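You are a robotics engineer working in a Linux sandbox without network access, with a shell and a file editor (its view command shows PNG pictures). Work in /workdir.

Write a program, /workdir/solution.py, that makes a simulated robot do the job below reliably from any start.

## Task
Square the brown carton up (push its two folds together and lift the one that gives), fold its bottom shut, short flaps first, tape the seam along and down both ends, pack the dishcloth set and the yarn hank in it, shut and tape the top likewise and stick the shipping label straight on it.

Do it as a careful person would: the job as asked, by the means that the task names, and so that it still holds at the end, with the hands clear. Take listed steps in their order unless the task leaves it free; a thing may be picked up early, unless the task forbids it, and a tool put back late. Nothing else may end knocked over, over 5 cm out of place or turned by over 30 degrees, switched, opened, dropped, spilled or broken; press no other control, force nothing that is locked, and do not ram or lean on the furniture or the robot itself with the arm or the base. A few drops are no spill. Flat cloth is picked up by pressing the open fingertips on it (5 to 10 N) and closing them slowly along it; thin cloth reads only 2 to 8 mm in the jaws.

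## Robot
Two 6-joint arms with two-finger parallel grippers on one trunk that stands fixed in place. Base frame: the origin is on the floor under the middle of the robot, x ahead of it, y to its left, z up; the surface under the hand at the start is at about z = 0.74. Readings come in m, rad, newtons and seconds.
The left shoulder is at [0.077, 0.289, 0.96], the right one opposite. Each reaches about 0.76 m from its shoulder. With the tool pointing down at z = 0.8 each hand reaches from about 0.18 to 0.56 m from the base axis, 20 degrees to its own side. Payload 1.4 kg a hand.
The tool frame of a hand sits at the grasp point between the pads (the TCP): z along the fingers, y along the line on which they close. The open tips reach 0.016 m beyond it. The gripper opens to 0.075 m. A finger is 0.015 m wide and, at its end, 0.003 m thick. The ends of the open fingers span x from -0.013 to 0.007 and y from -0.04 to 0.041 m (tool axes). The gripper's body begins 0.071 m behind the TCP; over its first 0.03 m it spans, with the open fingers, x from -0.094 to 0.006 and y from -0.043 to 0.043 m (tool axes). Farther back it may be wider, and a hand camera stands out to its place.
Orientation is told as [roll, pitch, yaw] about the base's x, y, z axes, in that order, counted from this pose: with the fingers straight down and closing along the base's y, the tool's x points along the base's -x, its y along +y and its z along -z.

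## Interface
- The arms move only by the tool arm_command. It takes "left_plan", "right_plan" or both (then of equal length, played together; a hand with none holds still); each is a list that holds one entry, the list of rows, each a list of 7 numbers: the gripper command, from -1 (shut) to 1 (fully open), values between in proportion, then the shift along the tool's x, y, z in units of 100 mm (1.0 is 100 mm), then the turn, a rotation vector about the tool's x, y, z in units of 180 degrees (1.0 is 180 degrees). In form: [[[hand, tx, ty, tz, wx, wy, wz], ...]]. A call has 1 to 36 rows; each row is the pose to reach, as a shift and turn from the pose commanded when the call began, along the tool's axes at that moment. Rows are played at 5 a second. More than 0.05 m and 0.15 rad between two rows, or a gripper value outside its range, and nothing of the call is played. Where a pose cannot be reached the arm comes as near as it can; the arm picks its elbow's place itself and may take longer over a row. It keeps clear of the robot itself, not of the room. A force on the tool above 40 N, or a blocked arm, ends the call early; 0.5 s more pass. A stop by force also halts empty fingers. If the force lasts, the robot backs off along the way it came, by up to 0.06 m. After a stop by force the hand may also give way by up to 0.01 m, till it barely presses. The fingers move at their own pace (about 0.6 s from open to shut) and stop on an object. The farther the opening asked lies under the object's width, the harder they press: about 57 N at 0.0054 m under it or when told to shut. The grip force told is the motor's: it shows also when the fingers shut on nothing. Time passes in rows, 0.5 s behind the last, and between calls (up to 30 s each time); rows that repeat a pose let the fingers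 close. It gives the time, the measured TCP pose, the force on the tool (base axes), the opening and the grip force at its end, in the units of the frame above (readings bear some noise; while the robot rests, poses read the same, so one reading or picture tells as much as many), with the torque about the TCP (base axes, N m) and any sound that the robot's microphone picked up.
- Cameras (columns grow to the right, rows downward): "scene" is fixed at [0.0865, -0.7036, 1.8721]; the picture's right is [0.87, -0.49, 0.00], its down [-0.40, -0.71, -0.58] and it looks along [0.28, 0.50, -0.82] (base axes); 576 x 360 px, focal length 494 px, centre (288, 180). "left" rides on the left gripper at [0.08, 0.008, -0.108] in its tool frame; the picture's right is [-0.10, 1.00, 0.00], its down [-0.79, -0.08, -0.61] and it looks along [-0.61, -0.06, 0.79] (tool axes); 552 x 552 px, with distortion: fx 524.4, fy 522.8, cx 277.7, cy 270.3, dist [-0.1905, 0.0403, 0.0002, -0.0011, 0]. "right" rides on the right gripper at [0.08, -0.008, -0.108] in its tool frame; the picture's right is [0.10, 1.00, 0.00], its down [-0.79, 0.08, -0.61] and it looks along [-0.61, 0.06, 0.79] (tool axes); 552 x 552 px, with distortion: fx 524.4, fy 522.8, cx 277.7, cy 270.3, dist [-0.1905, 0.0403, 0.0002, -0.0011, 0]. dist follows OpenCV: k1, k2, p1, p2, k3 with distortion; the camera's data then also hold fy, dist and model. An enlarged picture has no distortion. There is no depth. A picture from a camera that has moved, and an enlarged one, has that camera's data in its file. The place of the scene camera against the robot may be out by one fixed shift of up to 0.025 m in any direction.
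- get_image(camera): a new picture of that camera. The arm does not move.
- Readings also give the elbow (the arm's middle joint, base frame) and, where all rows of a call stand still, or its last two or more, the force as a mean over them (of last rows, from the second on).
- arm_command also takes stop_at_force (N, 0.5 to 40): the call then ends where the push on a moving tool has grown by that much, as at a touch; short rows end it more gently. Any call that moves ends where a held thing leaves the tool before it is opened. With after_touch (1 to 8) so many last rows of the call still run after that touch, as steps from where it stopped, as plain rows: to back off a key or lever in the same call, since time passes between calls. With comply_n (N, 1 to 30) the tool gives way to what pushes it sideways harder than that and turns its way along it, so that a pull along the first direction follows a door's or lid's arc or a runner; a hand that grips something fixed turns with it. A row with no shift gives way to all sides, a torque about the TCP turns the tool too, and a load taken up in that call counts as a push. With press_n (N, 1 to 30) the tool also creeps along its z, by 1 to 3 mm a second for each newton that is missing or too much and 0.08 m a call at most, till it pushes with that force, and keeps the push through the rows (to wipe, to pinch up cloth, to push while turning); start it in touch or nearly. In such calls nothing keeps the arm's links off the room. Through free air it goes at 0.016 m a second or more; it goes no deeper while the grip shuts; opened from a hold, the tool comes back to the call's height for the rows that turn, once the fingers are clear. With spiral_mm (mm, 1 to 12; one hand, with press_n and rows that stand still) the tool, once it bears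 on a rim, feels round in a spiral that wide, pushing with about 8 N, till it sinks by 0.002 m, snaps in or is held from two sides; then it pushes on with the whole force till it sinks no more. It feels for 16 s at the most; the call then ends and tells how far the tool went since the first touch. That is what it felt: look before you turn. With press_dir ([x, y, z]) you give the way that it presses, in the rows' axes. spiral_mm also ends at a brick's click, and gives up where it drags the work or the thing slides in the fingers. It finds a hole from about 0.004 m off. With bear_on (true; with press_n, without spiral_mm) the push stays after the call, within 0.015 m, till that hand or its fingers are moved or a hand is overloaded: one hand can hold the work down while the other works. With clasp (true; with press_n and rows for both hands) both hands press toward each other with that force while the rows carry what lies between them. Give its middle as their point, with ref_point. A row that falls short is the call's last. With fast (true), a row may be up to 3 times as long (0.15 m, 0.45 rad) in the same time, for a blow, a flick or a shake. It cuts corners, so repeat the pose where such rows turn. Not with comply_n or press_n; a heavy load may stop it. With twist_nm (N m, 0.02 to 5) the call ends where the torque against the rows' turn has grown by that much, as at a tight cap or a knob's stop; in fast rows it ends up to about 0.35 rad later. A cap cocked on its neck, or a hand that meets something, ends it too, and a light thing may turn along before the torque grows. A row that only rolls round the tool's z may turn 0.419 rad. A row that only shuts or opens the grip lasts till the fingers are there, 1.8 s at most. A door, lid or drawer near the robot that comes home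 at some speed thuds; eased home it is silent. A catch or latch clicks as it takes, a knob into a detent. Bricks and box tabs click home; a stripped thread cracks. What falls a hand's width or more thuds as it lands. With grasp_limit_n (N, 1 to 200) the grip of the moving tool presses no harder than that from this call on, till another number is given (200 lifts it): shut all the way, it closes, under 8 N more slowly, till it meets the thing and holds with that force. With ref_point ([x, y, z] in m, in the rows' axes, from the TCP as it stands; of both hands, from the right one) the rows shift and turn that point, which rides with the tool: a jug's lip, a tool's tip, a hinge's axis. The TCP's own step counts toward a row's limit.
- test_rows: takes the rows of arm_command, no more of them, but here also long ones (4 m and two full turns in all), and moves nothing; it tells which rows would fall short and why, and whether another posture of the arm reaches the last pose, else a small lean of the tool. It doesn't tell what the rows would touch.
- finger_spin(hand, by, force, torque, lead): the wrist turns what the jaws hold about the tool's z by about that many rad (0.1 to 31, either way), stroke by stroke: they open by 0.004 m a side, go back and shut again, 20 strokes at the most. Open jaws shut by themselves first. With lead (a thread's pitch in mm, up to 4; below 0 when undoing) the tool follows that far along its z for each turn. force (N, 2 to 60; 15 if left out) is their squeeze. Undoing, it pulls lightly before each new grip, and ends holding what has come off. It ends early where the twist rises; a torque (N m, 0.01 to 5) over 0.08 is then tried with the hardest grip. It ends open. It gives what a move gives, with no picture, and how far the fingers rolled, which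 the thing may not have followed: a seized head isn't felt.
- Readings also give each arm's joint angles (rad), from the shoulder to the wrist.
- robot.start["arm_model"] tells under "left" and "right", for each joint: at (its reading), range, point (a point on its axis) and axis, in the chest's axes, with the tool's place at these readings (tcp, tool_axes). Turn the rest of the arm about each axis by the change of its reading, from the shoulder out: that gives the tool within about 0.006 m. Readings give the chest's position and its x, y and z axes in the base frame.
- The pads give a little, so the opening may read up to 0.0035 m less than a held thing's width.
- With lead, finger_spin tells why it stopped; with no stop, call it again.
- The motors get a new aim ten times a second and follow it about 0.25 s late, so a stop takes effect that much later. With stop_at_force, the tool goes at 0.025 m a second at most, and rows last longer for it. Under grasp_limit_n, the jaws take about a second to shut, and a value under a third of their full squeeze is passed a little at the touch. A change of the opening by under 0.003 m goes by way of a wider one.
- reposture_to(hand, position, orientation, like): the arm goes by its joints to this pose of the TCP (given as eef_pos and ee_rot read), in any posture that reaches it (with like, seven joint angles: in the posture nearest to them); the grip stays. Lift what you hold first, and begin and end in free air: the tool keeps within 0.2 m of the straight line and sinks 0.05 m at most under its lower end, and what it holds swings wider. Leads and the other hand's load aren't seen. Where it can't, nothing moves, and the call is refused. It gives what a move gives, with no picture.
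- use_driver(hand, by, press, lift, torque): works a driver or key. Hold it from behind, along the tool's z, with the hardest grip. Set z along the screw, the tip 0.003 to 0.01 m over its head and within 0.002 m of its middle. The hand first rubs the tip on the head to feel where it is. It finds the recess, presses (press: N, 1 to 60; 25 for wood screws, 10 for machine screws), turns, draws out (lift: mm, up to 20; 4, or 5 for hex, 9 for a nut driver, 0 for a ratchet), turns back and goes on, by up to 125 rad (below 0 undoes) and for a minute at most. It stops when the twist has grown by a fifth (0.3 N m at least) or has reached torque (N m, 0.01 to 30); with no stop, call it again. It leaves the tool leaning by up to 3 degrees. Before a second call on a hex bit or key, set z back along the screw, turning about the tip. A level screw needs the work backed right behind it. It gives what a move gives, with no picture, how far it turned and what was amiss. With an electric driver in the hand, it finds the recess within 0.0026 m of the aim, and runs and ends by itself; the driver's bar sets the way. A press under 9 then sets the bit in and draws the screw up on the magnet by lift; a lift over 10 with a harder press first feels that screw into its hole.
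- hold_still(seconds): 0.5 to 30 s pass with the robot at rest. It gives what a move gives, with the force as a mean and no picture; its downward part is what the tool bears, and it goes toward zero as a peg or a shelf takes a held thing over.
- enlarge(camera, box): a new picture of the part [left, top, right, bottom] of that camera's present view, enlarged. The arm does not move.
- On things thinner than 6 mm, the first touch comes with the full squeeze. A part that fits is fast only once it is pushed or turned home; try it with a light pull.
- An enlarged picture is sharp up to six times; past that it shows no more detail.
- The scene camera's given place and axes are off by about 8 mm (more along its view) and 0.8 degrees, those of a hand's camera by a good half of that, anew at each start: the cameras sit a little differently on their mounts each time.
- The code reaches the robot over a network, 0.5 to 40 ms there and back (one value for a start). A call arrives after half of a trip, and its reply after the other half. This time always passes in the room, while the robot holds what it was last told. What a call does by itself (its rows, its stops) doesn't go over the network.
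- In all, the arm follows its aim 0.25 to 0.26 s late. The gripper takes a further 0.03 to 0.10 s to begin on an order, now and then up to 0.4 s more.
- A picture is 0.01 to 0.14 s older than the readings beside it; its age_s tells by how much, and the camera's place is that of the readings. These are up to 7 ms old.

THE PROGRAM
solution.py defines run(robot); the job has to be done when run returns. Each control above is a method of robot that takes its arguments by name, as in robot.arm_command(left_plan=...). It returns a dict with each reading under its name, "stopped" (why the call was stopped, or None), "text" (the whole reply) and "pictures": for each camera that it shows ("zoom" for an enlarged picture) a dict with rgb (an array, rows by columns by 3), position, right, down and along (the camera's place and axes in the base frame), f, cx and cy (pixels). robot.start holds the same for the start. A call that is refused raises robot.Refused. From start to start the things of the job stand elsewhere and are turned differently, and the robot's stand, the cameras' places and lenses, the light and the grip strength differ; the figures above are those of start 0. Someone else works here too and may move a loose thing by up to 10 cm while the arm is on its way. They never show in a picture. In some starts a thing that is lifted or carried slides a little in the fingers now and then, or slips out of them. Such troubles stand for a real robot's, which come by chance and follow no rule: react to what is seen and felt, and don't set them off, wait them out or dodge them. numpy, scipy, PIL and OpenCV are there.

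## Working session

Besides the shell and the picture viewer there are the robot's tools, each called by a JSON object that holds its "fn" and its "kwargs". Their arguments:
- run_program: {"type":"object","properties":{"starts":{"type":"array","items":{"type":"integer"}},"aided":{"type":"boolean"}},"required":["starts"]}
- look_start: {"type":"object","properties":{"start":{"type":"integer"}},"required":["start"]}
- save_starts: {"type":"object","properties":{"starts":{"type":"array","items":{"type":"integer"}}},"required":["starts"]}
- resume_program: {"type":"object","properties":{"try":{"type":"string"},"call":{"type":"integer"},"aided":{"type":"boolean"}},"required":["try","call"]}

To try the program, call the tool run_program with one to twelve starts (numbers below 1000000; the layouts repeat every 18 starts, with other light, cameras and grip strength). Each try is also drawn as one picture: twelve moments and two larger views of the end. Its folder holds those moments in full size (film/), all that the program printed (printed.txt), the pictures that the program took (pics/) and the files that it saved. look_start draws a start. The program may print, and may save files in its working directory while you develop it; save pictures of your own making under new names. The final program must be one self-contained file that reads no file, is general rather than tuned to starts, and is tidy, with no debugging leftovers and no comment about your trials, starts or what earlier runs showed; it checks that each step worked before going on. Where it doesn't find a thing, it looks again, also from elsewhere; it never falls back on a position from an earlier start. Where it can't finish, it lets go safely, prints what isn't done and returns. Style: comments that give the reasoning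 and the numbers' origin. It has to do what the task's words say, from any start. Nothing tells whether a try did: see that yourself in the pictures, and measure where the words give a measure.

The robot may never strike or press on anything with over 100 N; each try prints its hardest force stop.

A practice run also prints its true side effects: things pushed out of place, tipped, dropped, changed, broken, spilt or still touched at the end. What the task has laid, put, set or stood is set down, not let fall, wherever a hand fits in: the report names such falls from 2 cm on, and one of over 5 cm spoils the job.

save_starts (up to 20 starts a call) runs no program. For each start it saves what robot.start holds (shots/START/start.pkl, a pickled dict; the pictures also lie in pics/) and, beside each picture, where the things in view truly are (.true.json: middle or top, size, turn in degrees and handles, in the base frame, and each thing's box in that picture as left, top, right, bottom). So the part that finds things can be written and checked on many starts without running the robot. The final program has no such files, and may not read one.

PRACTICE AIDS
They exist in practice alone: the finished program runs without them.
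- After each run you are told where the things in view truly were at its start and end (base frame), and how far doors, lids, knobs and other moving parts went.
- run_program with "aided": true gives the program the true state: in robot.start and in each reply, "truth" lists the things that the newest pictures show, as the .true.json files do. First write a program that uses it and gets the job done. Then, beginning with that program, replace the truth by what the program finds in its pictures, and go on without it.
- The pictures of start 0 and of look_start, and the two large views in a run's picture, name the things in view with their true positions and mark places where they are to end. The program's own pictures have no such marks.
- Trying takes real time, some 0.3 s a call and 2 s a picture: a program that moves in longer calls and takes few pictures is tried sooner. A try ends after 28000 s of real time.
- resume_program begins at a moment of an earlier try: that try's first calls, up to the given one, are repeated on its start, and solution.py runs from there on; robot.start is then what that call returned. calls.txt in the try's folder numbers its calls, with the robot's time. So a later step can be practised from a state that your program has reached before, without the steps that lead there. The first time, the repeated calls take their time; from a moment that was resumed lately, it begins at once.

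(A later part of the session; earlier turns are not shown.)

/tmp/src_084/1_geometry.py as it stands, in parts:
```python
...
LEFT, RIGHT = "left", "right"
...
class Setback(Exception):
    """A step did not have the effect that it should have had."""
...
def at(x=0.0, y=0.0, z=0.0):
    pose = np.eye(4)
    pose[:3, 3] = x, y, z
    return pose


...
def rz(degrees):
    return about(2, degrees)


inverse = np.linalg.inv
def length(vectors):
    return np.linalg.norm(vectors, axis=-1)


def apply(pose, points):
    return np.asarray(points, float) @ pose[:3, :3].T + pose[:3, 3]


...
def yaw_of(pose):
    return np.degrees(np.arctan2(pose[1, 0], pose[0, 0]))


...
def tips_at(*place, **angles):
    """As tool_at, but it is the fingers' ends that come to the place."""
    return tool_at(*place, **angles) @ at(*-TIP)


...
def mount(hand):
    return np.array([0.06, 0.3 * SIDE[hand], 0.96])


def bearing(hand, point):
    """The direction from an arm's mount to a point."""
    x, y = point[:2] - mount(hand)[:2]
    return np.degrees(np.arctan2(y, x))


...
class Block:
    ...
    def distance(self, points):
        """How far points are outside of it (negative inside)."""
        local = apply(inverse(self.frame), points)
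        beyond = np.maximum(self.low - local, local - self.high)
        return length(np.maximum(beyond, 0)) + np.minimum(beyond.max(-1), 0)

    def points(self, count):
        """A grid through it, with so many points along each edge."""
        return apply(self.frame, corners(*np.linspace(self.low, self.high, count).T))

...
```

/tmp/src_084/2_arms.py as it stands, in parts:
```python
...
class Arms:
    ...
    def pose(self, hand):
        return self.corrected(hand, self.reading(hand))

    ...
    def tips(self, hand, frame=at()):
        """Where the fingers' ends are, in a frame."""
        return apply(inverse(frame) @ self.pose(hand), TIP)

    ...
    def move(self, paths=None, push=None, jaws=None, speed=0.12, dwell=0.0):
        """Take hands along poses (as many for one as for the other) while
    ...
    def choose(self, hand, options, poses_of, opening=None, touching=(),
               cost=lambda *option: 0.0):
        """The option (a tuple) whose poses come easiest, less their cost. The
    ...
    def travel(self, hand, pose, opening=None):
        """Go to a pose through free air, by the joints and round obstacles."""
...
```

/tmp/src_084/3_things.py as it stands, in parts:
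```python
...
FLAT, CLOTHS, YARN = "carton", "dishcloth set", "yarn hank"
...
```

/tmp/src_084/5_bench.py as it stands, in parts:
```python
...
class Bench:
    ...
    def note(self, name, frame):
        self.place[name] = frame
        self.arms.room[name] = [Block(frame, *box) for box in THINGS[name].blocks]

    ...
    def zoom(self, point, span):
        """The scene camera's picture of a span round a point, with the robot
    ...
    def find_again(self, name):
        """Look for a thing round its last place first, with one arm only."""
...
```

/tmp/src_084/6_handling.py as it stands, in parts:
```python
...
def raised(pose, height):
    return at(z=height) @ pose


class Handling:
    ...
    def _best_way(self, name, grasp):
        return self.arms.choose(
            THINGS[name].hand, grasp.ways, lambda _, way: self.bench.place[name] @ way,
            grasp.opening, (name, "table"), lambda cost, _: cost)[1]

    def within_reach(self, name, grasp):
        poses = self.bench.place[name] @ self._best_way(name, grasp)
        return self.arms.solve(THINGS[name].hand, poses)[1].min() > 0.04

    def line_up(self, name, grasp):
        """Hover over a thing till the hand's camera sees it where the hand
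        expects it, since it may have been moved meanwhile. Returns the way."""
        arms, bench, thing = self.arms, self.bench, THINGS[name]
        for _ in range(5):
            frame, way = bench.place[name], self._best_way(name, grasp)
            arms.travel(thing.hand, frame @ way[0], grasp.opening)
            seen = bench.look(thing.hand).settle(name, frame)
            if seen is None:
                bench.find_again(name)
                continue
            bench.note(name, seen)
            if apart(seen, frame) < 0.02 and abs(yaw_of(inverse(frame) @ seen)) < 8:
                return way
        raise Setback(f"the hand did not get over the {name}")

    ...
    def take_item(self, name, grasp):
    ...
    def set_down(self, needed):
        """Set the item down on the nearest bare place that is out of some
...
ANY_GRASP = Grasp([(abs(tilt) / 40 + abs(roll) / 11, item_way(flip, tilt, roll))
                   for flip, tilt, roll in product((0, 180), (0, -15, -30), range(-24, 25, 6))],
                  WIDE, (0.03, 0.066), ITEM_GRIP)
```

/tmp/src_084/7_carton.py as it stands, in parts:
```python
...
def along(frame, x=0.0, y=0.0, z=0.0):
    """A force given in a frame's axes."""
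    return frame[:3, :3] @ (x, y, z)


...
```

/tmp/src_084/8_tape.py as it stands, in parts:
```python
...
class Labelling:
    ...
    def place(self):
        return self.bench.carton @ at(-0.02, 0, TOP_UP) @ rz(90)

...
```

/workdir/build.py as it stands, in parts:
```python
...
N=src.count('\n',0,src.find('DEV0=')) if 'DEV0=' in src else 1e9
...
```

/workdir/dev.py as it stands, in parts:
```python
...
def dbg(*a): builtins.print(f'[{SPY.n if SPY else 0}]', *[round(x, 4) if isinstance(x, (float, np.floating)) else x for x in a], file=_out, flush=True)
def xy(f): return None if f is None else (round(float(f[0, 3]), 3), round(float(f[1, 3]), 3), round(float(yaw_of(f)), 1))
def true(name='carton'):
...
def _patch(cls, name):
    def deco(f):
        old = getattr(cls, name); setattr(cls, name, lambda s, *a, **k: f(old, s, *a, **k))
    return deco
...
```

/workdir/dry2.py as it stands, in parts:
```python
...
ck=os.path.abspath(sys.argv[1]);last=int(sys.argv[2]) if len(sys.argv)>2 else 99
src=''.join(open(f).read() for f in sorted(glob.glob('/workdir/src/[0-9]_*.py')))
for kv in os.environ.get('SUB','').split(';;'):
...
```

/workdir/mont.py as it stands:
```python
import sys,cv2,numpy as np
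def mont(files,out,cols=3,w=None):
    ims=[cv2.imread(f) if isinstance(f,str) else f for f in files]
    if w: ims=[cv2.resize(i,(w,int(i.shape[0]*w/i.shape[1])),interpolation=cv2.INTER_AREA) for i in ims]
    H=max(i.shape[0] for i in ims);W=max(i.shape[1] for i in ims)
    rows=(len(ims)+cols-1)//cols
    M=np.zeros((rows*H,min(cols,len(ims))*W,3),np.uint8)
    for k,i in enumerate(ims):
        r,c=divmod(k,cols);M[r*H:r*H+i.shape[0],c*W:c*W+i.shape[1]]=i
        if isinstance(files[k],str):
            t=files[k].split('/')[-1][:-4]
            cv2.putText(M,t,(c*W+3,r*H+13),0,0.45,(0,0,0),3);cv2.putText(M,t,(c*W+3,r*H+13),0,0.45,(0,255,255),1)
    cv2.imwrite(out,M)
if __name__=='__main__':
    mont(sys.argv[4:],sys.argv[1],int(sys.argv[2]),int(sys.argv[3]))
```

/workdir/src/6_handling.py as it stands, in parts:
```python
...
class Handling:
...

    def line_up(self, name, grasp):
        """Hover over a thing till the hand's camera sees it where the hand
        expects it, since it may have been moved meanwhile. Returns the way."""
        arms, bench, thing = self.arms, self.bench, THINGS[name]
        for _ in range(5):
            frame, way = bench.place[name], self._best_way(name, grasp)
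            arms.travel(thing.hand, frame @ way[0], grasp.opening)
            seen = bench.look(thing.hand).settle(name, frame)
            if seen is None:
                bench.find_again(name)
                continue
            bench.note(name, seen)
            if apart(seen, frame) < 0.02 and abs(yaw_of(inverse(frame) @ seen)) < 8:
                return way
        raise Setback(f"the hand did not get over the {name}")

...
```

```bash
cd /workdir; cat > /tmp/e.py <<'E'
import sys; sys.path.insert(0,'/workdir'); from ed import *
sub(6,'''    def line_up(self, name, grasp):
''','''    def draw_nearer(self, name):
        """Drag an item under the shut fingertips. Laid far over, they reach a
        good 0.1 m beyond any place where they can grasp."""
        arms, frame = self.arms, self.bench.place[name]

        def poses(along, lean, spin):
            point = apply(frame, (along, 0, 0.054))
            heading = bearing(LEFT, point)
            on = tips_at(*point, heading=heading, lean=lean, spin=spin)
            drawn = at(*apply(rz(heading), (-0.09, 0, 0))) @ on
            return np.array([raised(on, 0.03), on, drawn, raised(drawn, 0.05)])

        above, on, drawn, off = poses(*arms.choose(
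            LEFT, product((0, -0.03, 0.03), range(30, 76, 5), (0, -90, 90)), poses, 0,
            (name, "table"), lambda along, lean, spin: 10 * abs(along) + lean / 100))
        arms.travel(LEFT, above, 0)
        arms.move({LEFT: on}, {LEFT: (0, 0, -3)}, speed=0.04)
        dbg('on', (arms.pose(LEFT) - on)[:3, 3], arms.tips(LEFT, frame), self.bench.zoom(frame[:3, 3], .4) and true(name))  # dev
        arms.move({LEFT: drawn}, {LEFT: (0, 0, -3)}, speed=0.04, dwell=0.4)
        dbg('drawn', (arms.pose(LEFT) - drawn)[:3, 3], arms.tips(LEFT), self.bench.zoom(frame[:3, 3], .4) and true(name))  # dev
        arms.move({LEFT: off})
        self.bench.note(name, drawn @ inverse(on) @ frame)
        self.bench.find_again(name)

    def line_up(self, name, grasp):
''')
E
python3 /tmp/e.py
cat > /tmp/x3.py <<'E'

@_patch(Job,'square_up')
def _(old,s):
    a,b,h=s.arms,s.bench,s.handling
    dbg('BEFORE',xy(b.place[YARN]),true(YARN))
    h.draw_nearer(YARN)
    dbg('AFTER',xy(b.place[YARN]),true(YARN))
E
X=/tmp/x3.py python3 build.py 1
```

```text
UNKNOWN lastindex _play 491
UNKNOWN cost calibration 1048
```

{"fn": "run_program", "kwargs": {"starts": [13,15,1], "aided": true}}

```text
start 13: the program ran to its end; ended at 205 s after 119 calls; force stops 0; side effects: none; picture: runs/085_start13/film.png
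truly, at the start (base frame, m): brown carton middle [0.51, 0.138, 0.742], turned -80.0 degrees; dishcloth set middle [0.47, 0.448, 0.765], turned -109.0 degrees; brown carton inside top [0.466, 0.13, 0.818], turned -80.0 degrees; yarn hank middle [0.689, 0.369, 0.766], turned -112.0 degrees; shipping label middle [0.699, -0.285, 0.815], turned -94.0 degrees; brown carton left bottom flap middle [0.42, 0.158, 0.748], turned to 0.0 degrees (shut 90.0, open 0.0); brown carton front bottom flap middle [0.423, 0.123, 0.742], turned to 0.0 degrees (shut 90.0, open 0.0); brown carton back bottom flap middle [0.449, -0.025, 0.751], turned to 0.0 degrees (shut 90.0, open 0.0); brown carton right bottom flap middle [0.458, -0.059, 0.744], turned to -0.0 degrees (shut 90.0, open 0.0); brown carton left wall middle [0.504, 0.173, 0.748], turned to 2.0 degrees (shut 90.0, open 0.0); brown carton back wall middle [0.536, -0.009, 0.751], turned to 178.0 degrees (shut 90.0, open 0.0); brown carton left top flap middle [0.588, 0.187, 0.748], turned to 0.0 degrees (shut 90.0, open 0.0); brown carton front top flap middle [0.598, 0.154, 0.742], turned to 0.0 degrees (shut 90.0, open 0.0); brown carton back top flap middle [0.624, 0.006, 0.751], turned to 0.0 degrees (shut 90.0, open 0.0)
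truly, at the end (base frame, m): brown carton middle [0.511, 0.138, 0.742], turned -81.0 degrees; dishcloth set middle [0.47, 0.448, 0.765], turned -109.0 degrees; brown carton inside top [0.467, 0.131, 0.818], turned -81.0 degrees; yarn hank middle [0.672, 0.373, 0.766], turned -109.0 degrees; shipping label middle [0.699, -0.285, 0.815], turned -94.0 degrees; brown carton left bottom flap middle [0.422, 0.159, 0.748], turned to 0.0 degrees (shut 90.0, open 0.0); brown carton left wall middle [0.505, 0.173, 0.748], turned to 2.0 degrees (shut 90.0, open 0.0); brown carton front bottom flap middle [0.423, 0.123, 0.742], turned to 0.0 degrees (shut 90.0, open 0.0); brown carton left top flap middle [0.589, 0.186, 0.748], turned to 0.0 degrees (shut 90.0, open 0.0); brown carton front top flap middle [0.599, 0.152, 0.742], turned to 0.0 degrees (shut 90.0, open 0.0); brown carton back bottom flap middle [0.448, -0.024, 0.751], turned to 0.0 degrees (shut 90.0, open 0.0); brown carton back wall middle [0.535, -0.01, 0.751], turned to 178.0 degrees (shut 90.0, open 0.0); brown carton back top flap middle [0.623, 0.004, 0.751], turned to 0.0 degrees (shut 90.0, open 0.0)
truly, parts that move: brown carton left bottom flap turns from 90 (shut) to 0 (open) degrees: 0 at the start, 0 to 0 on the way, 0 at the end; brown carton front bottom flap turns from 90 (shut) to 0 (open) degrees: 0 at the start, 0 to 0 on the way, 0 at the end; brown carton back bottom flap turns from 90 (shut) to 0 (open) degrees: 0 at the start, 0 to 0 on the way, 0 at the end; brown carton right bottom flap turns from 90 (shut) to 0 (open) degrees: -0 at the start, -0 to -0 on the way, -0 at the end; brown carton left wall turns from 90 (shut) to 0 (open) degrees: 2 at the start, 2 to 2 on the way,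 2 at the end; brown carton back wall turns from 90 (shut) to 0 (open) degrees: 178 at the start, 178 to 178 on the way, 178 at the end; brown carton left top flap turns from 90 (shut) to 0 (open) degrees: 0 at the start, 0 to 0 on the way, 0 at the end; brown carton front top flap turns from 90 (shut) to 0 (open) degrees: 0 at the start, 0 to 0 on the way, 0 at the end

start 15: the program ran to its end; ended at 199 s after 118 calls; force stops 0; side effects: none; picture: runs/085_start15/film.png
truly, at the start (base frame, m): brown carton middle [0.454, 0.128, 0.742], turned -72.0 degrees; dishcloth set middle [0.473, 0.404, 0.765], turned 110.0 degrees; brown carton inside top [0.412, 0.114, 0.818], turned -72.0 degrees; yarn hank middle [0.633, 0.409, 0.766], turned -98.0 degrees; shipping label middle [0.706, -0.264, 0.815], turned -108.0 degrees; brown carton back bottom flap middle [0.417, -0.042, 0.751], turned to 0.0 degrees (shut 90.0, open 0.0); brown carton front bottom flap middle [0.37, 0.1, 0.742], turned to 0.0 degrees (shut 90.0, open 0.0); brown carton left bottom flap middle [0.363, 0.135, 0.748], turned to 0.0 degrees (shut 90.0, open 0.0); brown carton right bottom flap middle [0.432, -0.074, 0.744], turned to -0.0 degrees (shut 90.0, open 0.0); brown carton back wall middle [0.501, -0.014, 0.751], turned to 178.0 degrees (shut 90.0, open 0.0); brown carton left wall middle [0.443, 0.161, 0.748], turned to 2.0 degrees (shut 90.0, open 0.0); brown carton left top flap middle [0.524, 0.188, 0.748], turned to 0.0 degrees (shut 90.0, open 0.0); brown carton front top flap middle [0.539, 0.156, 0.742], turned to 0.0 degrees (shut 90.0, open 0.0); brown carton back top flap middle [0.586, 0.014, 0.751], turned to 0.0 degrees (shut 90.0, open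 0.0)
truly, at the end (base frame, m): brown carton middle [0.455, 0.128, 0.742], turned -72.0 degrees; dishcloth set middle [0.473, 0.404, 0.765], turned 110.0 degrees; brown carton inside top [0.412, 0.114, 0.818], turned -72.0 degrees; yarn hank middle [0.633, 0.409, 0.766], turned -98.0 degrees; shipping label middle [0.706, -0.264, 0.815], turned -108.0 degrees; brown carton left wall middle [0.444, 0.161, 0.748], turned to 2.0 degrees (shut 90.0, open 0.0); brown carton left bottom flap middle [0.363, 0.135, 0.748], turned to 0.0 degrees (shut 90.0, open 0.0); brown carton left top flap middle [0.524, 0.187, 0.748], turned to 0.0 degrees (shut 90.0, open 0.0); brown carton front bottom flap middle [0.37, 0.1, 0.742], turned to 0.0 degrees (shut 90.0, open 0.0); brown carton front top flap middle [0.539, 0.155, 0.742], turned to 0.0 degrees (shut 90.0, open 0.0); brown carton back wall middle [0.501, -0.015, 0.751], turned to 178.0 degrees (shut 90.0, open 0.0); brown carton back bottom flap middle [0.417, -0.042, 0.751], turned to 0.0 degrees (shut 90.0, open 0.0)
truly, parts that move: brown carton back bottom flap turns from 90 (shut) to 0 (open) degrees: 0 at the start, 0 to 0 on the way, 0 at the end; brown carton front bottom flap turns from 90 (shut) to 0 (open) degrees: 0 at the start, 0 to 0 on the way, 0 at the end; brown carton left bottom flap turns from 90 (shut) to 0 (open) degrees: 0 at the start, 0 to 0 on the way, 0 at the end; brown carton right bottom flap turns from 90 (shut) to 0 (open) degrees: -0 at the start, -0 to -0 on the way, 0 at the end; brown carton back wall turns from 90 (shut) to 0 (open) degrees: 178 at the start, 178 to 178 on the way, 178 at the end; brown carton left wall turns from 90 (shut) to 0 (open) degrees: 2 at the start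, 2 to 2 on the way, 2 at the end; brown carton left top flap turns from 90 (shut) to 0 (open) degrees: 0 at the start, 0 to 0 on the way, 0 at the end; brown carton front top flap turns from 90 (shut) to 0 (open) degrees: 0 at the start, 0 to 0 on the way, 0 at the end

start 1: the program ran to its end; ended at 198 s after 117 calls; force stops 0; side effects: none; picture: runs/085_start1/film.png
truly, at the start (base frame, m): brown carton middle [0.451, -0.059, 0.742], turned -63.0 degrees; dishcloth set middle [0.436, 0.224, 0.765], turned 95.0 degrees; brown carton inside top [0.411, -0.079, 0.818], turned -63.0 degrees; yarn hank middle [0.662, 0.212, 0.766], turned 168.0 degrees; shipping label middle [0.571, -0.477, 0.815], turned -57.0 degrees; brown carton back bottom flap middle [0.441, -0.233, 0.751], turned to 0.0 degrees (shut 90.0, open 0.0); brown carton front bottom flap middle [0.372, -0.1, 0.742], turned to 0.0 degrees (shut 90.0, open 0.0); brown carton left bottom flap middle [0.359, -0.067, 0.748], turned to 0.0 degrees (shut 90.0, open 0.0); brown carton back wall middle [0.52, -0.192, 0.751], turned to 178.0 degrees (shut 90.0, open 0.0); brown carton left wall middle [0.434, -0.028, 0.748], turned to 2.0 degrees (shut 90.0, open 0.0); brown carton back top flap middle [0.598, -0.151, 0.751], turned to 0.0 degrees (shut 90.0, open 0.0); brown carton front top flap middle [0.53, -0.018, 0.742], turned to 0.0 degrees (shut 90.0, open 0.0); brown carton left top flap middle [0.51, 0.011, 0.748], turned to 0.0 degrees (shut 90.0, open 0.0); red tape gun middle [0.391, -0.496, 0.769], turned -82.0 degrees; label feeder middle [0.592, -0.463, 0.777], turned -57.0 degrees
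truly, at the end (base frame, m): brown carton middle [0.452, -0.06, 0.742], turned -63.0 degrees; dishcloth set middle [0.436, 0.224, 0.765], turned 95.0 degrees; brown carton inside top [0.412, -0.081, 0.818], turned -63.0 degrees; yarn hank middle [0.589, 0.223, 0.766], turned 169.0 degrees; shipping label middle [0.571, -0.477, 0.815], turned -57.0 degrees; red tape gun middle [0.391, -0.496, 0.769], turned -82.0 degrees; brown carton left top flap middle [0.511, 0.01, 0.748], turned to 0.0 degrees (shut 90.0, open 0.0); brown carton left wall middle [0.436, -0.029, 0.748], turned to 2.0 degrees (shut 90.0, open 0.0); brown carton back bottom flap middle [0.442, -0.234, 0.751], turned to 0.0 degrees (shut 90.0, open 0.0); brown carton left bottom flap middle [0.36, -0.068, 0.748], turned to 0.0 degrees (shut 90.0, open 0.0); brown carton front top flap middle [0.531, -0.019, 0.742], turned to 0.0 degrees (shut 90.0, open 0.0); label feeder middle [0.592, -0.463, 0.777], turned -57.0 degrees; brown carton back wall middle [0.521, -0.193, 0.751], turned to 178.0 degrees (shut 90.0, open 0.0); brown carton front bottom flap middle [0.373, -0.101, 0.742], turned to 0.0 degrees (shut 90.0, open 0.0)
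truly, parts that move: brown carton back bottom flap turns from 90 (shut) to 0 (open) degrees: 0 at the start, 0 to 0 on the way, 0 at the end; brown carton front bottom flap turns from 90 (shut) to 0 (open) degrees: 0 at the start, 0 to 0 on the way, 0 at the end; brown carton left bottom flap turns from 90 (shut) to 0 (open) degrees: 0 at the start, 0 to 0 on the way, 0 at the end; brown carton back wall turns from 90 (shut) to 0 (open) degrees: 178 at the start, 178 to 178 on the way, 178 at the end; brown carton left wall turns from 90 (shut) to 0 (open) degrees: 2 at the start, 2 to 2 on the way, 2 at the end; brown carton back top flap turns from 90 (shut) to 0 (open) degrees: 0 at the start, 0 to 0 on the way, 0 at the end; brown carton front top flap turns from 90 (shut) to 0 (open) degrees: 0 at the start, 0 to 0 on the way, 0 at the end; brown carton left top flap turns from 90 (shut) to 0 (open) degrees: 0 at the start, 0 to 0 on the way, 0 at the end
```

```bash
cd /workdir; for s in 13 15 1; do echo == $s; sed -n '/STEP 1/,$p' runs/085_start$s/out.txt | cut -c1-190; done; rm -f v/a.png; python3 mont.py v/a.png 2 560 $(for s in 13 15; do ls runs/085_start$s/pics/*zoom.png | tail -2; done)
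```

```text
== 13
[110] == STEP 1 squaring the carton up t 187.9 cpu 18
[110] BEFORE (0.685, 0.373, 68.4) ('T', [0.683, 0.37, 0.766], -111.8, 0, '')
[110]  choose draw_nearer:1412 l [0.0, 35.0, 90.0] spare 0.29 gap 0.029 robot 0.2s
[113] on [-0.006 -0.004 -0.006] [-0.006  0.004  0.048] ('T', [0.683, 0.371, 0.766], -111.8, 0, '')
[115] drawn [-0.015 -0.    -0.023] [0.579 0.362 0.77 ] ('T', [0.666, 0.374, 0.766], -108.8, 45, '')
[116]  choose peer:1134 l [15.0, 0.0, 0.4] spare 0.61 gap 0.054 robot 0.1s
[118] find yarn hank hand (0.662, 0.377, 71.5) ('T', [0.666, 0.374, 0.766], -108.8, 45, '')
[118] AFTER (0.662, 0.377, 71.5) ('T', [0.666, 0.374, 0.766], -108.8, 45, '')
[119] == STEP 2 turning it bottom up t 204.5 cpu 19
[119] == DONE t 204.5 T fw[.505,.138,.742]-81 t0 wall 2 b[0,-,0,0] t[0,-,0,0]
== 15
[109] == STEP 1 squaring the carton up t 184.9 cpu 19
[109] BEFORE (0.634, 0.408, 82.7) ('T', [0.632, 0.406, 0.766], -97.7, 0, '')
[109]  choose draw_nearer:1412 l [0.0, 30.0, 0.0] spare 0.34 gap 0.030 robot 0.2s
[112] on [-0.008 -0.002 -0.003] [-0.003  0.008  0.051] ('T', [0.632, 0.406, 0.766], -97.7, 0, '')
[114] drawn [-0.013 -0.003 -0.017] [0.531 0.389 0.777] ('T', [0.632, 0.406, 0.766], -97.7, 0, '')
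[115]  choose peer:1134 l [15.0, 0.0, 0.4] spare 0.70 gap 0.055 robot 0.1s
[117] find yarn hank hand (0.627, 0.403, 80.8) ('T', [0.632, 0.406, 0.766], -97.7, 0, '')
[117] AFTER (0.627, 0.403, 80.8) ('T', [0.632, 0.406, 0.766], -97.7, 0, '')
[118] == STEP 2 turning it bottom up t 199.4 cpu 20
[118] == DONE t 199.4 T fw[.456,.124,.742]-72 t0 wall 2 b[0,-,0,0] t[0,-,0,-]
== 1
[108] == STEP 1 squaring the carton up t 177.4 cpu 24
[108] BEFORE (0.655, 0.216, 168.3) ('T', [0.654, 0.215, 0.766], 168.2, 0, '')
[108]  choose draw_nearer:1412 l [0.0, 30.0, -90.0] spare 0.55 gap 0.030 robot 0.2s
[111] on [-0.008 -0.    -0.008] [0.009 0.002 0.046] ('T', [0.654, 0.215, 0.766], 168.2, 0, '')
[113] drawn [ 0.001 -0.002 -0.005] [0.567 0.227 0.789] ('T', [0.581, 0.226, 0.766], 169.2, 0, '')
[114]  choose peer:1134 l [15.0, 0.0, 0.4] spare 0.71 gap 0.055 robot 0.1s
[116] find yarn hank hand (0.587, 0.224, 167.9) ('T', [0.581, 0.226, 0.766], 169.2, 0, '')
[116] AFTER (0.587, 0.224, 167.9) ('T', [0.581, 0.226, 0.766], 169.2, 0, '')
[117] == STEP 2 turning it bottom up t 197.6 cpu 26
[117] == DONE t 197.6 T fw[.445,-0.058,.742]-63 t0 wall 2 b[0,-,0,0] t[0,-,0,-]
```

View /workdir/v/a.png

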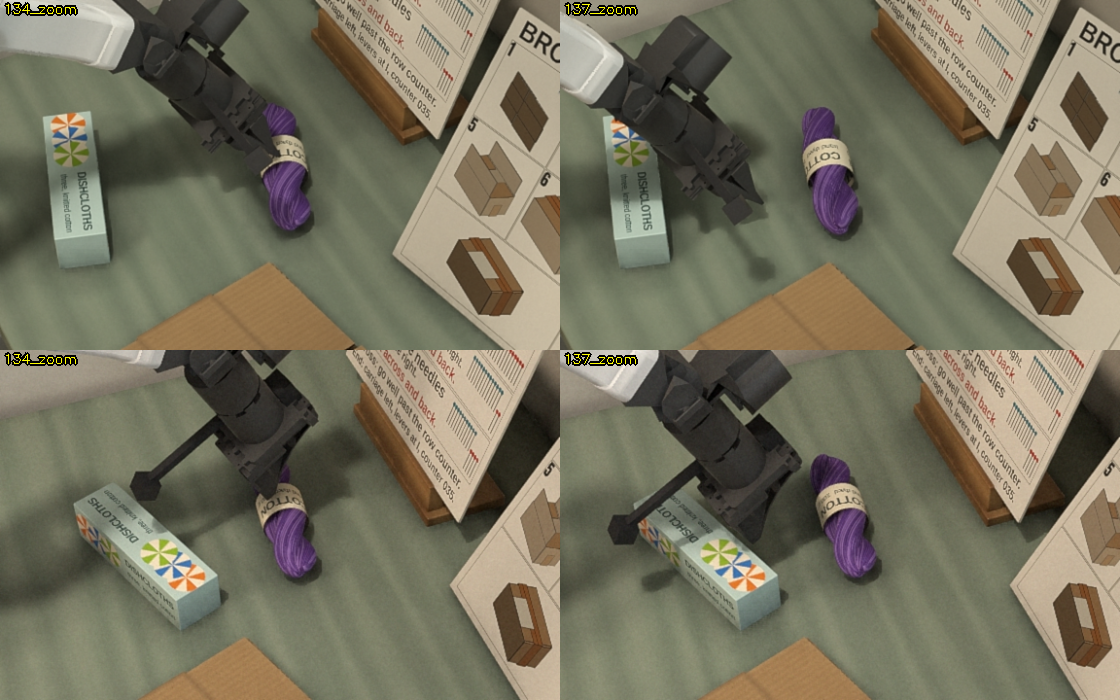

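```bash
cd /workdir; cp /tmp/src_084/6_handling.py src/6_handling.py; cat > /tmp/e.py <<'E'
import sys; sys.path.insert(0,'/workdir'); from ed import *
sub(6,'''    def line_up(self, name, grasp):
''','''    def _stroke(self, name):
        """Draw the shut fingers back over an item from beyond its ridge, so that
        it slides or rolls along. Aimed 0.02 m under its top, they press with 3 N."""
        arms, frame = self.arms, self.bench.place[name]

        def poses(along, lean, spin):
            point = apply(frame, (along, 0, 0))
            line = at(*point) @ rz(bearing(LEFT, point))
            return np.array([line @ tips_at(x, 0, z, lean=lean, spin=spin) for x, z in (
                (0.01, 0.09), (0.026, 0.06), (0.026, 0.03), (-0.07, 0.03), (-0.07, 0.1))])

        way = poses(*arms.choose(
            LEFT, product((0, -0.04, 0.04), range(30, 76, 5), (-90, 90)), poses, 0,
            (name, "table"), lambda along, lean, spin: 10 * abs(along) + lean / 50))
        arms.travel(LEFT, way[0], 0)
        arms.move({LEFT: way}, speed=0.04)
        self.bench.find_again(name)

    def draw_nearer(self, name):
        """Bring an item within the grasp, which ends some 0.6 m from the arm's
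        mount. Laid far over, the fingertips get 0.15 m farther."""
        for _ in range(6):
            far = length((self.bench.place[name][:3, 3] - mount(LEFT))[:2]) > 0.58
            if not far or self.within_reach(name, ANY_GRASP):
                return
            self._stroke(name)
        raise Setback(f"the {name} lies out of reach")

    def line_up(self, name, grasp):
''')
sub(6,'''        for _ in range(5):
            frame, way = bench.place[name], self._best_way(name, grasp)
''','''        for _ in range(5):
            if name in (CLOTHS, YARN):
                self.draw_nearer(name)
            frame, way = bench.place[name], self._best_way(name, grasp)
''')
E
python3 /tmp/e.py
cat > /tmp/x3.py <<'E'

def shove(s,by,turn=0):
    a,b,h=s.arms,s.bench,s.handling
    old=b.place[YARN]; p=old[:3,3]; line=at(*p)@rz(bearing(LEFT,p)+turn)
    c=abs(np.cos(np.radians(yaw_of(old)-yaw_of(line)))); back=min(0.094/max(c,1e-3),0.026/max(np.sqrt(1-c*c),1e-3))
    pts=a.room[YARN][0].points(5)
    while min(k.distance(pts+line[:3,0]*by).min() for k in a.room['leaflet'])<0.0 and by>0: by-=0.005
    def poses(lean,spin): return np.array([line@tips_at(x,0,z,lean=lean,spin=spin) for x,z in ((-back-.02,.09),(-back-.02,.025),(by-back,.025),(by-back-.03,.04),(by-back-.03,.12))])
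    way=poses(*a.choose(LEFT,product(range(20,76,5),(90,-90)),poses,0,(YARN,'table')))
    a.travel(LEFT,way[0],0); a.move({LEFT:way},speed=0.04)
    b.find_again(YARN); dbg('SHOVED',by,xy(old),true(YARN)); b.note(YARN,old)
@_patch(Job,'square_up')
def _(old,s):
    a,b,h=s.arms,s.bench,s.handling
    if not DONE: DONE.append(1); shove(s,0.1)
    h.take_item(YARN,ANY_GRASP); h.set_down([]); b.find_again(YARN)
    dbg('AFTER',xy(b.place[YARN]),true(YARN))
DONE=[]
E
X=/tmp/x3.py python3 build.py 1
```

```text
UNKNOWN lastindex _play 491
UNKNOWN cost calibration 1048
```

{"fn": "run_program", "kwargs": {"starts": [13,15,1,9,11], "aided": true}}

```text
start 13: the program ran to its end; ended at 252 s after 134 calls; force stops 0; side effects: none; picture: runs/086_start13/film.png
truly, at the start (base frame, m): brown carton middle [0.51, 0.138, 0.742], turned -80.0 degrees; dishcloth set middle [0.47, 0.448, 0.765], turned -109.0 degrees; brown carton inside top [0.466, 0.13, 0.818], turned -80.0 degrees; yarn hank middle [0.689, 0.369, 0.766], turned -112.0 degrees; shipping label middle [0.699, -0.285, 0.815], turned -94.0 degrees; brown carton left bottom flap middle [0.42, 0.158, 0.748], turned to 0.0 degrees (shut 90.0, open 0.0); brown carton front bottom flap middle [0.423, 0.123, 0.742], turned to 0.0 degrees (shut 90.0, open 0.0); brown carton back bottom flap middle [0.449, -0.025, 0.751], turned to 0.0 degrees (shut 90.0, open 0.0); brown carton right bottom flap middle [0.458, -0.059, 0.744], turned to -0.0 degrees (shut 90.0, open 0.0); brown carton left wall middle [0.504, 0.173, 0.748], turned to 2.0 degrees (shut 90.0, open 0.0); brown carton back wall middle [0.536, -0.009, 0.751], turned to 178.0 degrees (shut 90.0, open 0.0); brown carton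 left top flap middle [0.588, 0.187, 0.748], turned to 0.0 degrees (shut 90.0, open 0.0); brown carton front top flap middle [0.598, 0.154, 0.742], turned to 0.0 degrees (shut 90.0, open 0.0); brown carton back top flap middle [0.624, 0.006, 0.751], turned to 0.0 degrees (shut 90.0, open 0.0)
truly, at the end (base frame, m): dishcloth set middle [0.47, 0.448, 0.765], turned -109.0 degrees; brown carton inside top [0.466, 0.13, 0.818], turned -80.0 degrees; yarn hank middle [0.375, 0.545, 0.766], turned -90.0 degrees; shipping label middle [0.699, -0.285, 0.815], turned -94.0 degrees; brown carton left bottom flap middle [0.42, 0.158, 0.748], turned to 0.0 degrees (shut 90.0, open 0.0); brown carton left wall middle [0.504, 0.173, 0.748], turned to 2.0 degrees (shut 90.0, open 0.0); brown carton front bottom flap middle [0.423, 0.123, 0.742], turned to 0.0 degrees (shut 90.0, open 0.0)
truly, parts that move: brown carton left bottom flap turns from 90 (shut) to 0 (open) degrees: 0 at the start, 0 to 0 on the way, 0 at the end; brown carton front bottom flap turns from 90 (shut) to 0 (open) degrees: 0 at the start, 0 to 0 on the way, 0 at the end; brown carton back bottom flap turns from 90 (shut) to 0 (open) degrees: 0 at the start, 0 to 0 on the way, 0 at the end; brown carton right bottom flap turns from 90 (shut) to 0 (open) degrees: -0 at the start, -0 to -0 on the way, 0 at the end; brown carton left wall turns from 90 (shut) to 0 (open) degrees: 2 at the start, 2 to 2 on the way, 2 at the end; brown carton back wall turns from 90 (shut) to 0 (open) degrees: 178 at the start, 178 to 178 on the way, 178 at the end; brown carton left top flap turns from 90 (shut) to 0 (open) degrees: 0 at the start, 0 to 0 on the way, 0 at the end; brown carton front top flap turns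 from 90 (shut) to 0 (open) degrees: 0 at the start, 0 to 0 on the way, 0 at the end

start 15: the program ran to its end; ended at 277 s after 139 calls; force stops 0; side effects: none; picture: runs/086_start15/film.png
truly, at the start (base frame, m): brown carton middle [0.454, 0.128, 0.742], turned -72.0 degrees; dishcloth set middle [0.473, 0.404, 0.765], turned 110.0 degrees; brown carton inside top [0.412, 0.114, 0.818], turned -72.0 degrees; yarn hank middle [0.633, 0.409, 0.766], turned -98.0 degrees; shipping label middle [0.706, -0.264, 0.815], turned -108.0 degrees; brown carton back bottom flap middle [0.417, -0.042, 0.751], turned to 0.0 degrees (shut 90.0, open 0.0); brown carton front bottom flap middle [0.37, 0.1, 0.742], turned to 0.0 degrees (shut 90.0, open 0.0); brown carton left bottom flap middle [0.363, 0.135, 0.748], turned to 0.0 degrees (shut 90.0, open 0.0); brown carton right bottom flap middle [0.432, -0.074, 0.744], turned to -0.0 degrees (shut 90.0, open 0.0); brown carton back wall middle [0.501, -0.014, 0.751], turned to 178.0 degrees (shut 90.0, open 0.0); brown carton left wall middle [0.443, 0.161, 0.748], turned to 2.0 degrees (shut 90.0, open 0.0); brown carton left top flap middle [0.524, 0.188, 0.748], turned to 0.0 degrees (shut 90.0, open 0.0); brown carton front top flap middle [0.539, 0.156, 0.742], turned to 0.0 degrees (shut 90.0, open 0.0); brown carton back top flap middle [0.586, 0.014, 0.751], turned to 0.0 degrees (shut 90.0, open 0.0)
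truly, at the end (base frame, m): brown carton middle [0.454, 0.128, 0.742], turned -72.0 degrees; dishcloth set middle [0.473, 0.404, 0.765], turned 110.0 degrees; brown carton inside top [0.412, 0.114, 0.818], turned -72.0 degrees; yarn hank middle [0.346, 0.441, 0.766], turned -89.0 degrees; shipping label middle [0.706, -0.264, 0.815], turned -108.0 degrees; brown carton left bottom flap middle [0.363, 0.135, 0.748], turned to 0.0 degrees (shut 90.0, open 0.0); brown carton left wall middle [0.443, 0.161, 0.748], turned to 2.0 degrees (shut 90.0, open 0.0); brown carton front bottom flap middle [0.37, 0.1, 0.742], turned to 0.0 degrees (shut 90.0, open 0.0); brown carton left top flap middle [0.524, 0.188, 0.748], turned to 0.0 degrees (shut 90.0, open 0.0); brown carton front top flap middle [0.539, 0.156, 0.742], turned to 0.0 degrees (shut 90.0, open 0.0)
truly, parts that move: brown carton back bottom flap turns from 90 (shut) to 0 (open) degrees: 0 at the start, 0 to 0 on the way, 0 at the end; brown carton front bottom flap turns from 90 (shut) to 0 (open) degrees: 0 at the start, 0 to 0 on the way, 0 at the end; brown carton left bottom flap turns from 90 (shut) to 0 (open) degrees: 0 at the start, 0 to 0 on the way, 0 at the end; brown carton right bottom flap turns from 90 (shut) to 0 (open) degrees: -0 at the start, -0 to -0 on the way, 0 at the end; brown carton back wall turns from 90 (shut) to 0 (open) degrees: 178 at the start, 178 to 178 on the way, 178 at the end; brown carton left wall turns from 90 (shut) to 0 (open) degrees: 2 at the start, 2 to 2 on the way, 2 at the end; brown carton left top flap turns from 90 (shut) to 0 (open) degrees: 0 at the start, 0 to 0 on the way, 0 at the end; brown carton front top flap turns from 90 (shut) to 0 (open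) degrees: 0 at the start, 0 to 0 on the way, 0 at the end

start 1: the program ran to its end; ended at 222 s after 126 calls; force stops 0; side effects: none; picture: runs/086_start1/film.png
truly, at the start (base frame, m): brown carton middle [0.451, -0.059, 0.742], turned -63.0 degrees; dishcloth set middle [0.436, 0.224, 0.765], turned 95.0 degrees; brown carton inside top [0.411, -0.079, 0.818], turned -63.0 degrees; yarn hank middle [0.662, 0.212, 0.766], turned 168.0 degrees; shipping label middle [0.571, -0.477, 0.815], turned -57.0 degrees; brown carton back bottom flap middle [0.441, -0.233, 0.751], turned to 0.0 degrees (shut 90.0, open 0.0); brown carton front bottom flap middle [0.372, -0.1, 0.742], turned to 0.0 degrees (shut 90.0, open 0.0); brown carton left bottom flap middle [0.359, -0.067, 0.748], turned to 0.0 degrees (shut 90.0, open 0.0); brown carton back wall middle [0.52, -0.192, 0.751], turned to 178.0 degrees (shut 90.0, open 0.0); brown carton left wall middle [0.434, -0.028, 0.748], turned to 2.0 degrees (shut 90.0, open 0.0); brown carton back top flap middle [0.598, -0.151, 0.751], turned to 0.0 degrees (shut 90.0, open 0.0); brown carton front top flap middle [0.53, -0.018, 0.742], turned to 0.0 degrees (shut 90.0, open 0.0); brown carton left top flap middle [0.51, 0.011, 0.748], turned to 0.0 degrees (shut 90.0, open 0.0); red tape gun middle [0.391, -0.496, 0.769], turned -82.0 degrees; label feeder middle [0.592, -0.463, 0.777], turned -57.0 degrees
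truly, at the end (base frame, m): dishcloth set middle [0.436, 0.224, 0.765], turned 95.0 degrees; brown carton inside top [0.412, -0.081, 0.818], turned -63.0 degrees; yarn hank middle [0.555, 0.278, 0.766], turned 92.0 degrees; shipping label middle [0.571, -0.477, 0.815], turned -57.0 degrees; red tape gun middle [0.391, -0.496, 0.769], turned -82.0 degrees; brown carton back bottom flap middle [0.442, -0.234, 0.751], turned to 0.0 degrees (shut 90.0, open 0.0); brown carton left top flap middle [0.511, 0.01, 0.748], turned to 0.0 degrees (shut 90.0, open 0.0); brown carton left wall middle [0.436, -0.029, 0.748], turned to 2.0 degrees (shut 90.0, open 0.0); label feeder middle [0.592, -0.463, 0.777], turned -57.0 degrees; brown carton left bottom flap middle [0.36, -0.068, 0.748], turned to 0.0 degrees (shut 90.0, open 0.0); brown carton back wall middle [0.521, -0.193, 0.751], turned to 178.0 degrees (shut 90.0, open 0.0); brown carton front top flap middle [0.531, -0.019, 0.742], turned to 0.0 degrees (shut 90.0, open 0.0); brown carton front bottom flap middle [0.373, -0.101, 0.742], turned to 0.0 degrees (shut 90.0, open 0.0)
truly, parts that move: brown carton back bottom flap turns from 90 (shut) to 0 (open) degrees: 0 at the start, 0 to 0 on the way, 0 at the end; brown carton front bottom flap turns from 90 (shut) to 0 (open) degrees: 0 at the start, 0 to 0 on the way, 0 at the end; brown carton left bottom flap turns from 90 (shut) to 0 (open) degrees: 0 at the start, 0 to 0 on the way, 0 at the end; brown carton back wall turns from 90 (shut) to 0 (open) degrees: 178 at the start, 178 to 178 on the way, 178 at the end; brown carton left wall turns from 90 (shut) to 0 (open) degrees: 2 at the start, 2 to 2 on the way, 2 at the end; brown carton back top flap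 turns from 90 (shut) to 0 (open) degrees: 0 at the start, 0 to 0 on the way, 0 at the end; brown carton front top flap turns from 90 (shut) to 0 (open) degrees: 0 at the start, 0 to 0 on the way, 0 at the end; brown carton left top flap turns from 90 (shut) to 0 (open) degrees: 0 at the start, 0 to 0 on the way, 0 at the end

start 9: the program ran to its end; ended at 233 s after 129 calls; force stops 0; side effects: none; picture: runs/086_start9/film.png
truly, at the start (base frame, m): brown carton middle [0.397, 0.096, 0.742], turned 17.0 degrees; dishcloth set middle [0.369, 0.485, 0.765], turned 158.0 degrees; brown carton inside top [0.411, 0.054, 0.818], turned 17.0 degrees; yarn hank middle [0.605, 0.467, 0.766], turned -172.0 degrees; shipping label middle [0.601, -0.263, 0.815], turned -115.0 degrees; brown carton left top flap middle [0.339, 0.167, 0.748], turned to 0.0 degrees (shut 90.0, open 0.0); brown carton front top flap middle [0.371, 0.181, 0.742], turned to 0.0 degrees (shut 90.0, open 0.0); brown carton left bottom flap middle [0.389, 0.005, 0.748], turned to 0.0 degrees (shut 90.0, open 0.0); brown carton left wall middle [0.364, 0.086, 0.748], turned to 2.0 degrees (shut 90.0, open 0.0); brown carton front bottom flap middle [0.424, 0.012, 0.742], turned to 0.0 degrees (shut 90.0, open 0.0); brown carton back top flap middle [0.515, 0.226, 0.751], turned to 0.0 degrees (shut 90.0, open 0.0); brown carton back wall middle [0.541, 0.141, 0.751], turned to 178.0 degrees (shut 90.0, open 0.0); brown carton back bottom flap middle [0.567, 0.056, 0.751], turned to 0.0 degrees (shut 90.0, open 0.0); red tape gun middle [0.427, -0.321, 0.769], turned -90.0 degrees
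truly, at the end (base frame, m): brown carton middle [0.398, 0.097, 0.742], turned 17.0 degrees; dishcloth set middle [0.369, 0.485, 0.765], turned 158.0 degrees; brown carton inside top [0.411, 0.055, 0.818], turned 17.0 degrees; yarn hank middle [0.484, 0.353, 0.766], turned -149.0 degrees; shipping label middle [0.601, -0.263, 0.815], turned -115.0 degrees; brown carton left top flap middle [0.34, 0.168, 0.748], turned to 0.0 degrees (shut 90.0, open 0.0); brown carton front top flap middle [0.372, 0.182, 0.742], turned to 0.0 degrees (shut 90.0, open 0.0); brown carton left wall middle [0.365, 0.087, 0.748], turned to 2.0 degrees (shut 90.0, open 0.0); brown carton back top flap middle [0.515, 0.226, 0.751], turned to 0.0 degrees (shut 90.0, open 0.0); brown carton right top flap middle [0.55, 0.233, 0.744], turned to -0.0 degrees (shut 90.0, open 0.0); brown carton back wall middle [0.541, 0.141, 0.751], turned to 178.0 degrees (shut 90.0, open 0.0); brown carton left bottom flap middle [0.39, 0.006, 0.748], turned to 0.0 degrees (shut 90.0, open 0.0); brown carton front bottom flap middle [0.424, 0.012, 0.742], turned to 0.0 degrees (shut 90.0, open 0.0); brown carton back bottom flap middle [0.568, 0.056, 0.751], turned to 0.0 degrees (shut 90.0, open 0.0)
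truly, parts that move: brown carton left top flap turns from 90 (shut) to 0 (open) degrees: 0 at the start, 0 to 0 on the way, 0 at the end; brown carton front top flap turns from 90 (shut) to 0 (open) degrees: 0 at the start, 0 to 0 on the way, 0 at the end; brown carton left bottom flap turns from 90 (shut) to 0 (open) degrees: 0 at the start, 0 to 0 on the way, 0 at the end; brown carton left wall turns from 90 (shut) to 0 (open) degrees: 2 at the start, 2 to 2 on the way, 2 at the end; brown carton front bottom flap turns from 90 (shut) to 0 (open) degrees: 0 at the start, 0 to 0 on the way, 0 at the end; brown carton back top flap turns from 90 (shut) to 0 (open) degrees: 0 at the start, 0 to 0 on the way, 0 at the end; brown carton back wall turns from 90 (shut) to 0 (open) degrees: 178 at the start, 178 to 178 on the way, 178 at the end; brown carton back bottom flap turns from 90 (shut) to 0 (open) degrees: 0 at the start, 0 to 0 on the way, 0 at the end

start 11: the program ran to its end; ended at 265 s after 132 calls; force stops 0; side effects: none; picture: runs/086_start11/film.png
truly, at the start (base frame, m): brown carton middle [0.389, 0.113, 0.742], turned -83.0 degrees; dishcloth set middle [0.468, 0.358, 0.765], turned 38.0 degrees; brown carton inside top [0.344, 0.108, 0.818], turned -83.0 degrees; yarn hank middle [0.617, 0.159, 0.766], turned -98.0 degrees; shipping label middle [0.558, -0.256, 0.815], turned -98.0 degrees; brown carton back bottom flap middle [0.319, -0.046, 0.751], turned to 0.0 degrees (shut 90.0, open 0.0); brown carton back wall middle [0.407, -0.036, 0.751], turned to 178.0 degrees (shut 90.0, open 0.0); brown carton left bottom flap middle [0.3, 0.138, 0.748], turned to 0.0 degrees (shut 90.0, open 0.0); brown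 carton left wall middle [0.384, 0.148, 0.748], turned to 2.0 degrees (shut 90.0, open 0.0); brown carton back top flap middle [0.495, -0.025, 0.751], turned to 0.0 degrees (shut 90.0, open 0.0); brown carton front bottom flap middle [0.301, 0.102, 0.742], turned to 0.0 degrees (shut 90.0, open 0.0); brown carton left top flap middle [0.469, 0.158, 0.748], turned to 0.0 degrees (shut 90.0, open 0.0); brown carton front top flap middle [0.477, 0.124, 0.742], turned to 0.0 degrees (shut 90.0, open 0.0); label feeder middle [0.584, -0.259, 0.777], turned -98.0 degrees; red tape gun middle [0.403, -0.376, 0.769], turned -101.0 degrees
truly, at the end (base frame, m): brown carton middle [0.389, 0.113, 0.742], turned -83.0 degrees; dishcloth set middle [0.468, 0.358, 0.765], turned 38.0 degrees; brown carton inside top [0.344, 0.108, 0.818], turned -83.0 degrees; yarn hank middle [0.322, 0.445, 0.766], turned -148.0 degrees; shipping label middle [0.558, -0.256, 0.815], turned -98.0 degrees; brown carton left bottom flap middle [0.3, 0.138, 0.748], turned to 0.0 degrees (shut 90.0, open 0.0); brown carton left wall middle [0.385, 0.148, 0.748], turned to 2.0 degrees (shut 90.0, open 0.0); brown carton front bottom flap middle [0.301, 0.102, 0.742], turned to 0.0 degrees (shut 90.0, open 0.0); red tape gun middle [0.403, -0.376, 0.769], turned -101.0 degrees; brown carton left top flap middle [0.469, 0.158, 0.748], turned to 0.0 degrees (shut 90.0, open 0.0); brown carton front top flap middle [0.477, 0.124, 0.742], turned to 0.0 degrees (shut 90.0, open 0.0)
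truly, parts that move: brown carton back bottom flap turns from 90 (shut) to 0 (open) degrees: 0 at the start, 0 to 0 on the way, 0 at the end; brown carton back wall turns from 90 (shut) to 0 (open) degrees: 178 at the start, 178 to 178 on the way, 178 at the end; brown carton left bottom flap turns from 90 (shut) to 0 (open) degrees: 0 at the start, 0 to 0 on the way, 0 at the end; brown carton left wall turns from 90 (shut) to 0 (open) degrees: 2 at the start, 2 to 2 on the way, 2 at the end; brown carton back top flap turns from 90 (shut) to 0 (open) degrees: 0 at the start, 0 to 0 on the way, 0 at the end; brown carton front bottom flap turns from 90 (shut) to 0 (open) degrees: 0 at the start, 0 to 0 on the way, 0 at the end; brown carton left top flap turns from 90 (shut) to 0 (open) degrees: 0 at the start, 0 to 0 on the way, 0 at the end; brown carton front top flap turns from 90 (shut) to 0 (open) degrees: 0 at the start, 0 to 0 on the way, 0 at the end
```

```bash
cd /workdir; for s in 13 15 1 9 11; do echo == $s; sed -n '/SHOVED/,$p' runs/086_start$s/out.txt | grep -v "peer\|_best_way\|inhand\|==\|set_down\|shift" | cut -c1-150; done
```

```text
== 13
[114] SHOVED 0.02 (0.685, 0.373, 68.2) ('T', [0.71, 0.363, 0.766], -111.9, 45, '')
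[116] find yarn hank hand (0.709, 0.362, 66.7) ('T', [0.71, 0.363, 0.766], -111.9, 45, '')
[116]  choose _stroke:1411 l [0.0, 50.0, 90.0] spare 0.33 gap 0.027 robot 0.1s
[120] find yarn hank hand (0.626, 0.362, 69.0) ('T', [0.63, 0.358, 0.766], -111.9, 0, '')
[122] find yarn hank hand (0.632, 0.36, 67.7) ('T', [0.63, 0.358, 0.766], -111.9, 0, '')
[123] reach yarn hank [-0.002  0.002  0.001]
[124] take yarn hank 0.0541 (0.632, 0.36, 67.7) ('T', [0.631, 0.358, 0.766], -111.9, 1, '')
[133] find yarn hank hand (0.368, 0.547, 89.8) ('T', [0.369, 0.546, 0.766], -89.9, 0, '')
[133] AFTER (0.368, 0.547, 89.8) ('T', [0.369, 0.546, 0.766], -89.9, 0, '')
== 15
[114] SHOVED 0.1 (0.633, 0.408, 82.7) ('T', [0.743, 0.417, 0.766], -93.6, 90, '')
[116] find yarn hank hand (0.734, 0.417, 96.1) ('T', [0.743, 0.417, 0.766], -93.6, 90, '')
[116]  choose _stroke:1411 l [0.0, 55.0, -90.0] spare 0.32 gap 0.026 robot 0.1s
[120] find yarn hank hand (0.714, 0.417, 88.1) ('T', [0.722, 0.418, 0.766], -93.6, 45, '')
[120]  choose _stroke:1411 l [0.0, 45.0, 90.0] spare 0.25 gap 0.023 robot 0.1s
[124] find yarn hank hand (0.691, 0.416, 87.0) ('T', [0.699, 0.416, 0.766], -93.6, 0, '')
[126] find yarn hank hand (0.696, 0.416, 85.2) ('T', [0.699, 0.416, 0.766], -93.6, 0, '')
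[127] reach yarn hank [ 0.    -0.     0.003]
[128] take yarn hank 0.0555 (0.696, 0.416, 85.2) ('T', [0.701, 0.416, 0.766], -93.6, 3, '')
[138] find yarn hank hand (0.343, 0.433, 89.9) ('T', [0.345, 0.435, 0.766], -88.6, 0, '')
[138] AFTER (0.343, 0.433, 89.9) ('T', [0.345, 0.435, 0.766], -88.6, 0, '')
== 1
[112] SHOVED -0.0 (0.655, 0.216, 168.3) ('T', [0.655, 0.215, 0.766], 168.3, 0, '')
[114] find yarn hank hand (0.655, 0.215, 165.8) ('T', [0.655, 0.215, 0.766], 168.3, 0, '')
[115] reach yarn hank [-0.001  0.     0.003]
[116] take yarn hank 0.0526 (0.655, 0.215, 165.8) ('T', [0.655, 0.216, 0.766], 168.3, 0, '')
[125] find yarn hank hand (0.544, 0.278, 90.2) ('T', [0.547, 0.28, 0.766], 92.3, 0, '')
[125] AFTER (0.544, 0.278, 90.2) ('T', [0.547, 0.28, 0.766], 92.3, 0, '')
== 9
[113] SHOVED 0.025 (0.606, 0.463, 4.8) ('T', [0.613, 0.479, 0.766], -176.9, 0, '')
[115] find yarn hank hand (0.573, 0.477, 2.6) ('T', [0.613, 0.479, 0.766], -176.9, 0, '')
[117] find yarn hank hand (0.582, 0.479, 2.8) ('T', [0.613, 0.479, 0.766], -176.9, 0, '')
[118] reach yarn hank [-0.    -0.002  0.001]
[119] take yarn hank 0.0518 (0.582, 0.479, 2.8) ('T', [0.612, 0.478, 0.766], -175.9, 0, '')
[119] WARN reach attempt:2282>take_item:1471 left [-0.33  1.42  0.24  1.23  1.5  -0.27] -0.0457
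[128] find yarn hank hand (0.48, 0.358, 29.6) ('T', [0.48, 0.355, 0.766], -148.9, 0, '')
[128] AFTER (0.48, 0.358, 29.6) ('T', [0.48, 0.355, 0.766], -148.9, 0, '')
== 11
[116] SHOVED 0.035 (0.606, 0.163, 81.8) ('T', [0.633, 0.155, 0.766], -103.3, 0, '')
[118] find yarn hank hand (0.636, 0.152, 77.2) ('T', [0.633, 0.155, 0.766], -103.3, 0, '')
[120] find yarn hank hand (0.636, 0.152, 76.6) ('T', [0.633, 0.155, 0.766], -103.3, 0, '')
[121] reach yarn hank [ 0.002 -0.002  0.003]
[122] take yarn hank 0.0552 (0.636, 0.152, 76.6) ('T', [0.629, 0.156, 0.766], -103.3, 0, '')
[122] WARN reach attempt:2282>take_item:1471 left [0.19 1.35 0.24 1.35 1.56 1.52] -0.038
[131] find yarn hank hand (0.318, 0.448, 31.2) ('T', [0.316, 0.45, 0.766], -148.3, 0, '')
[131] AFTER (0.318, 0.448, 31.2) ('T', [0.316, 0.45, 0.766], -148.3, 0, '')
```

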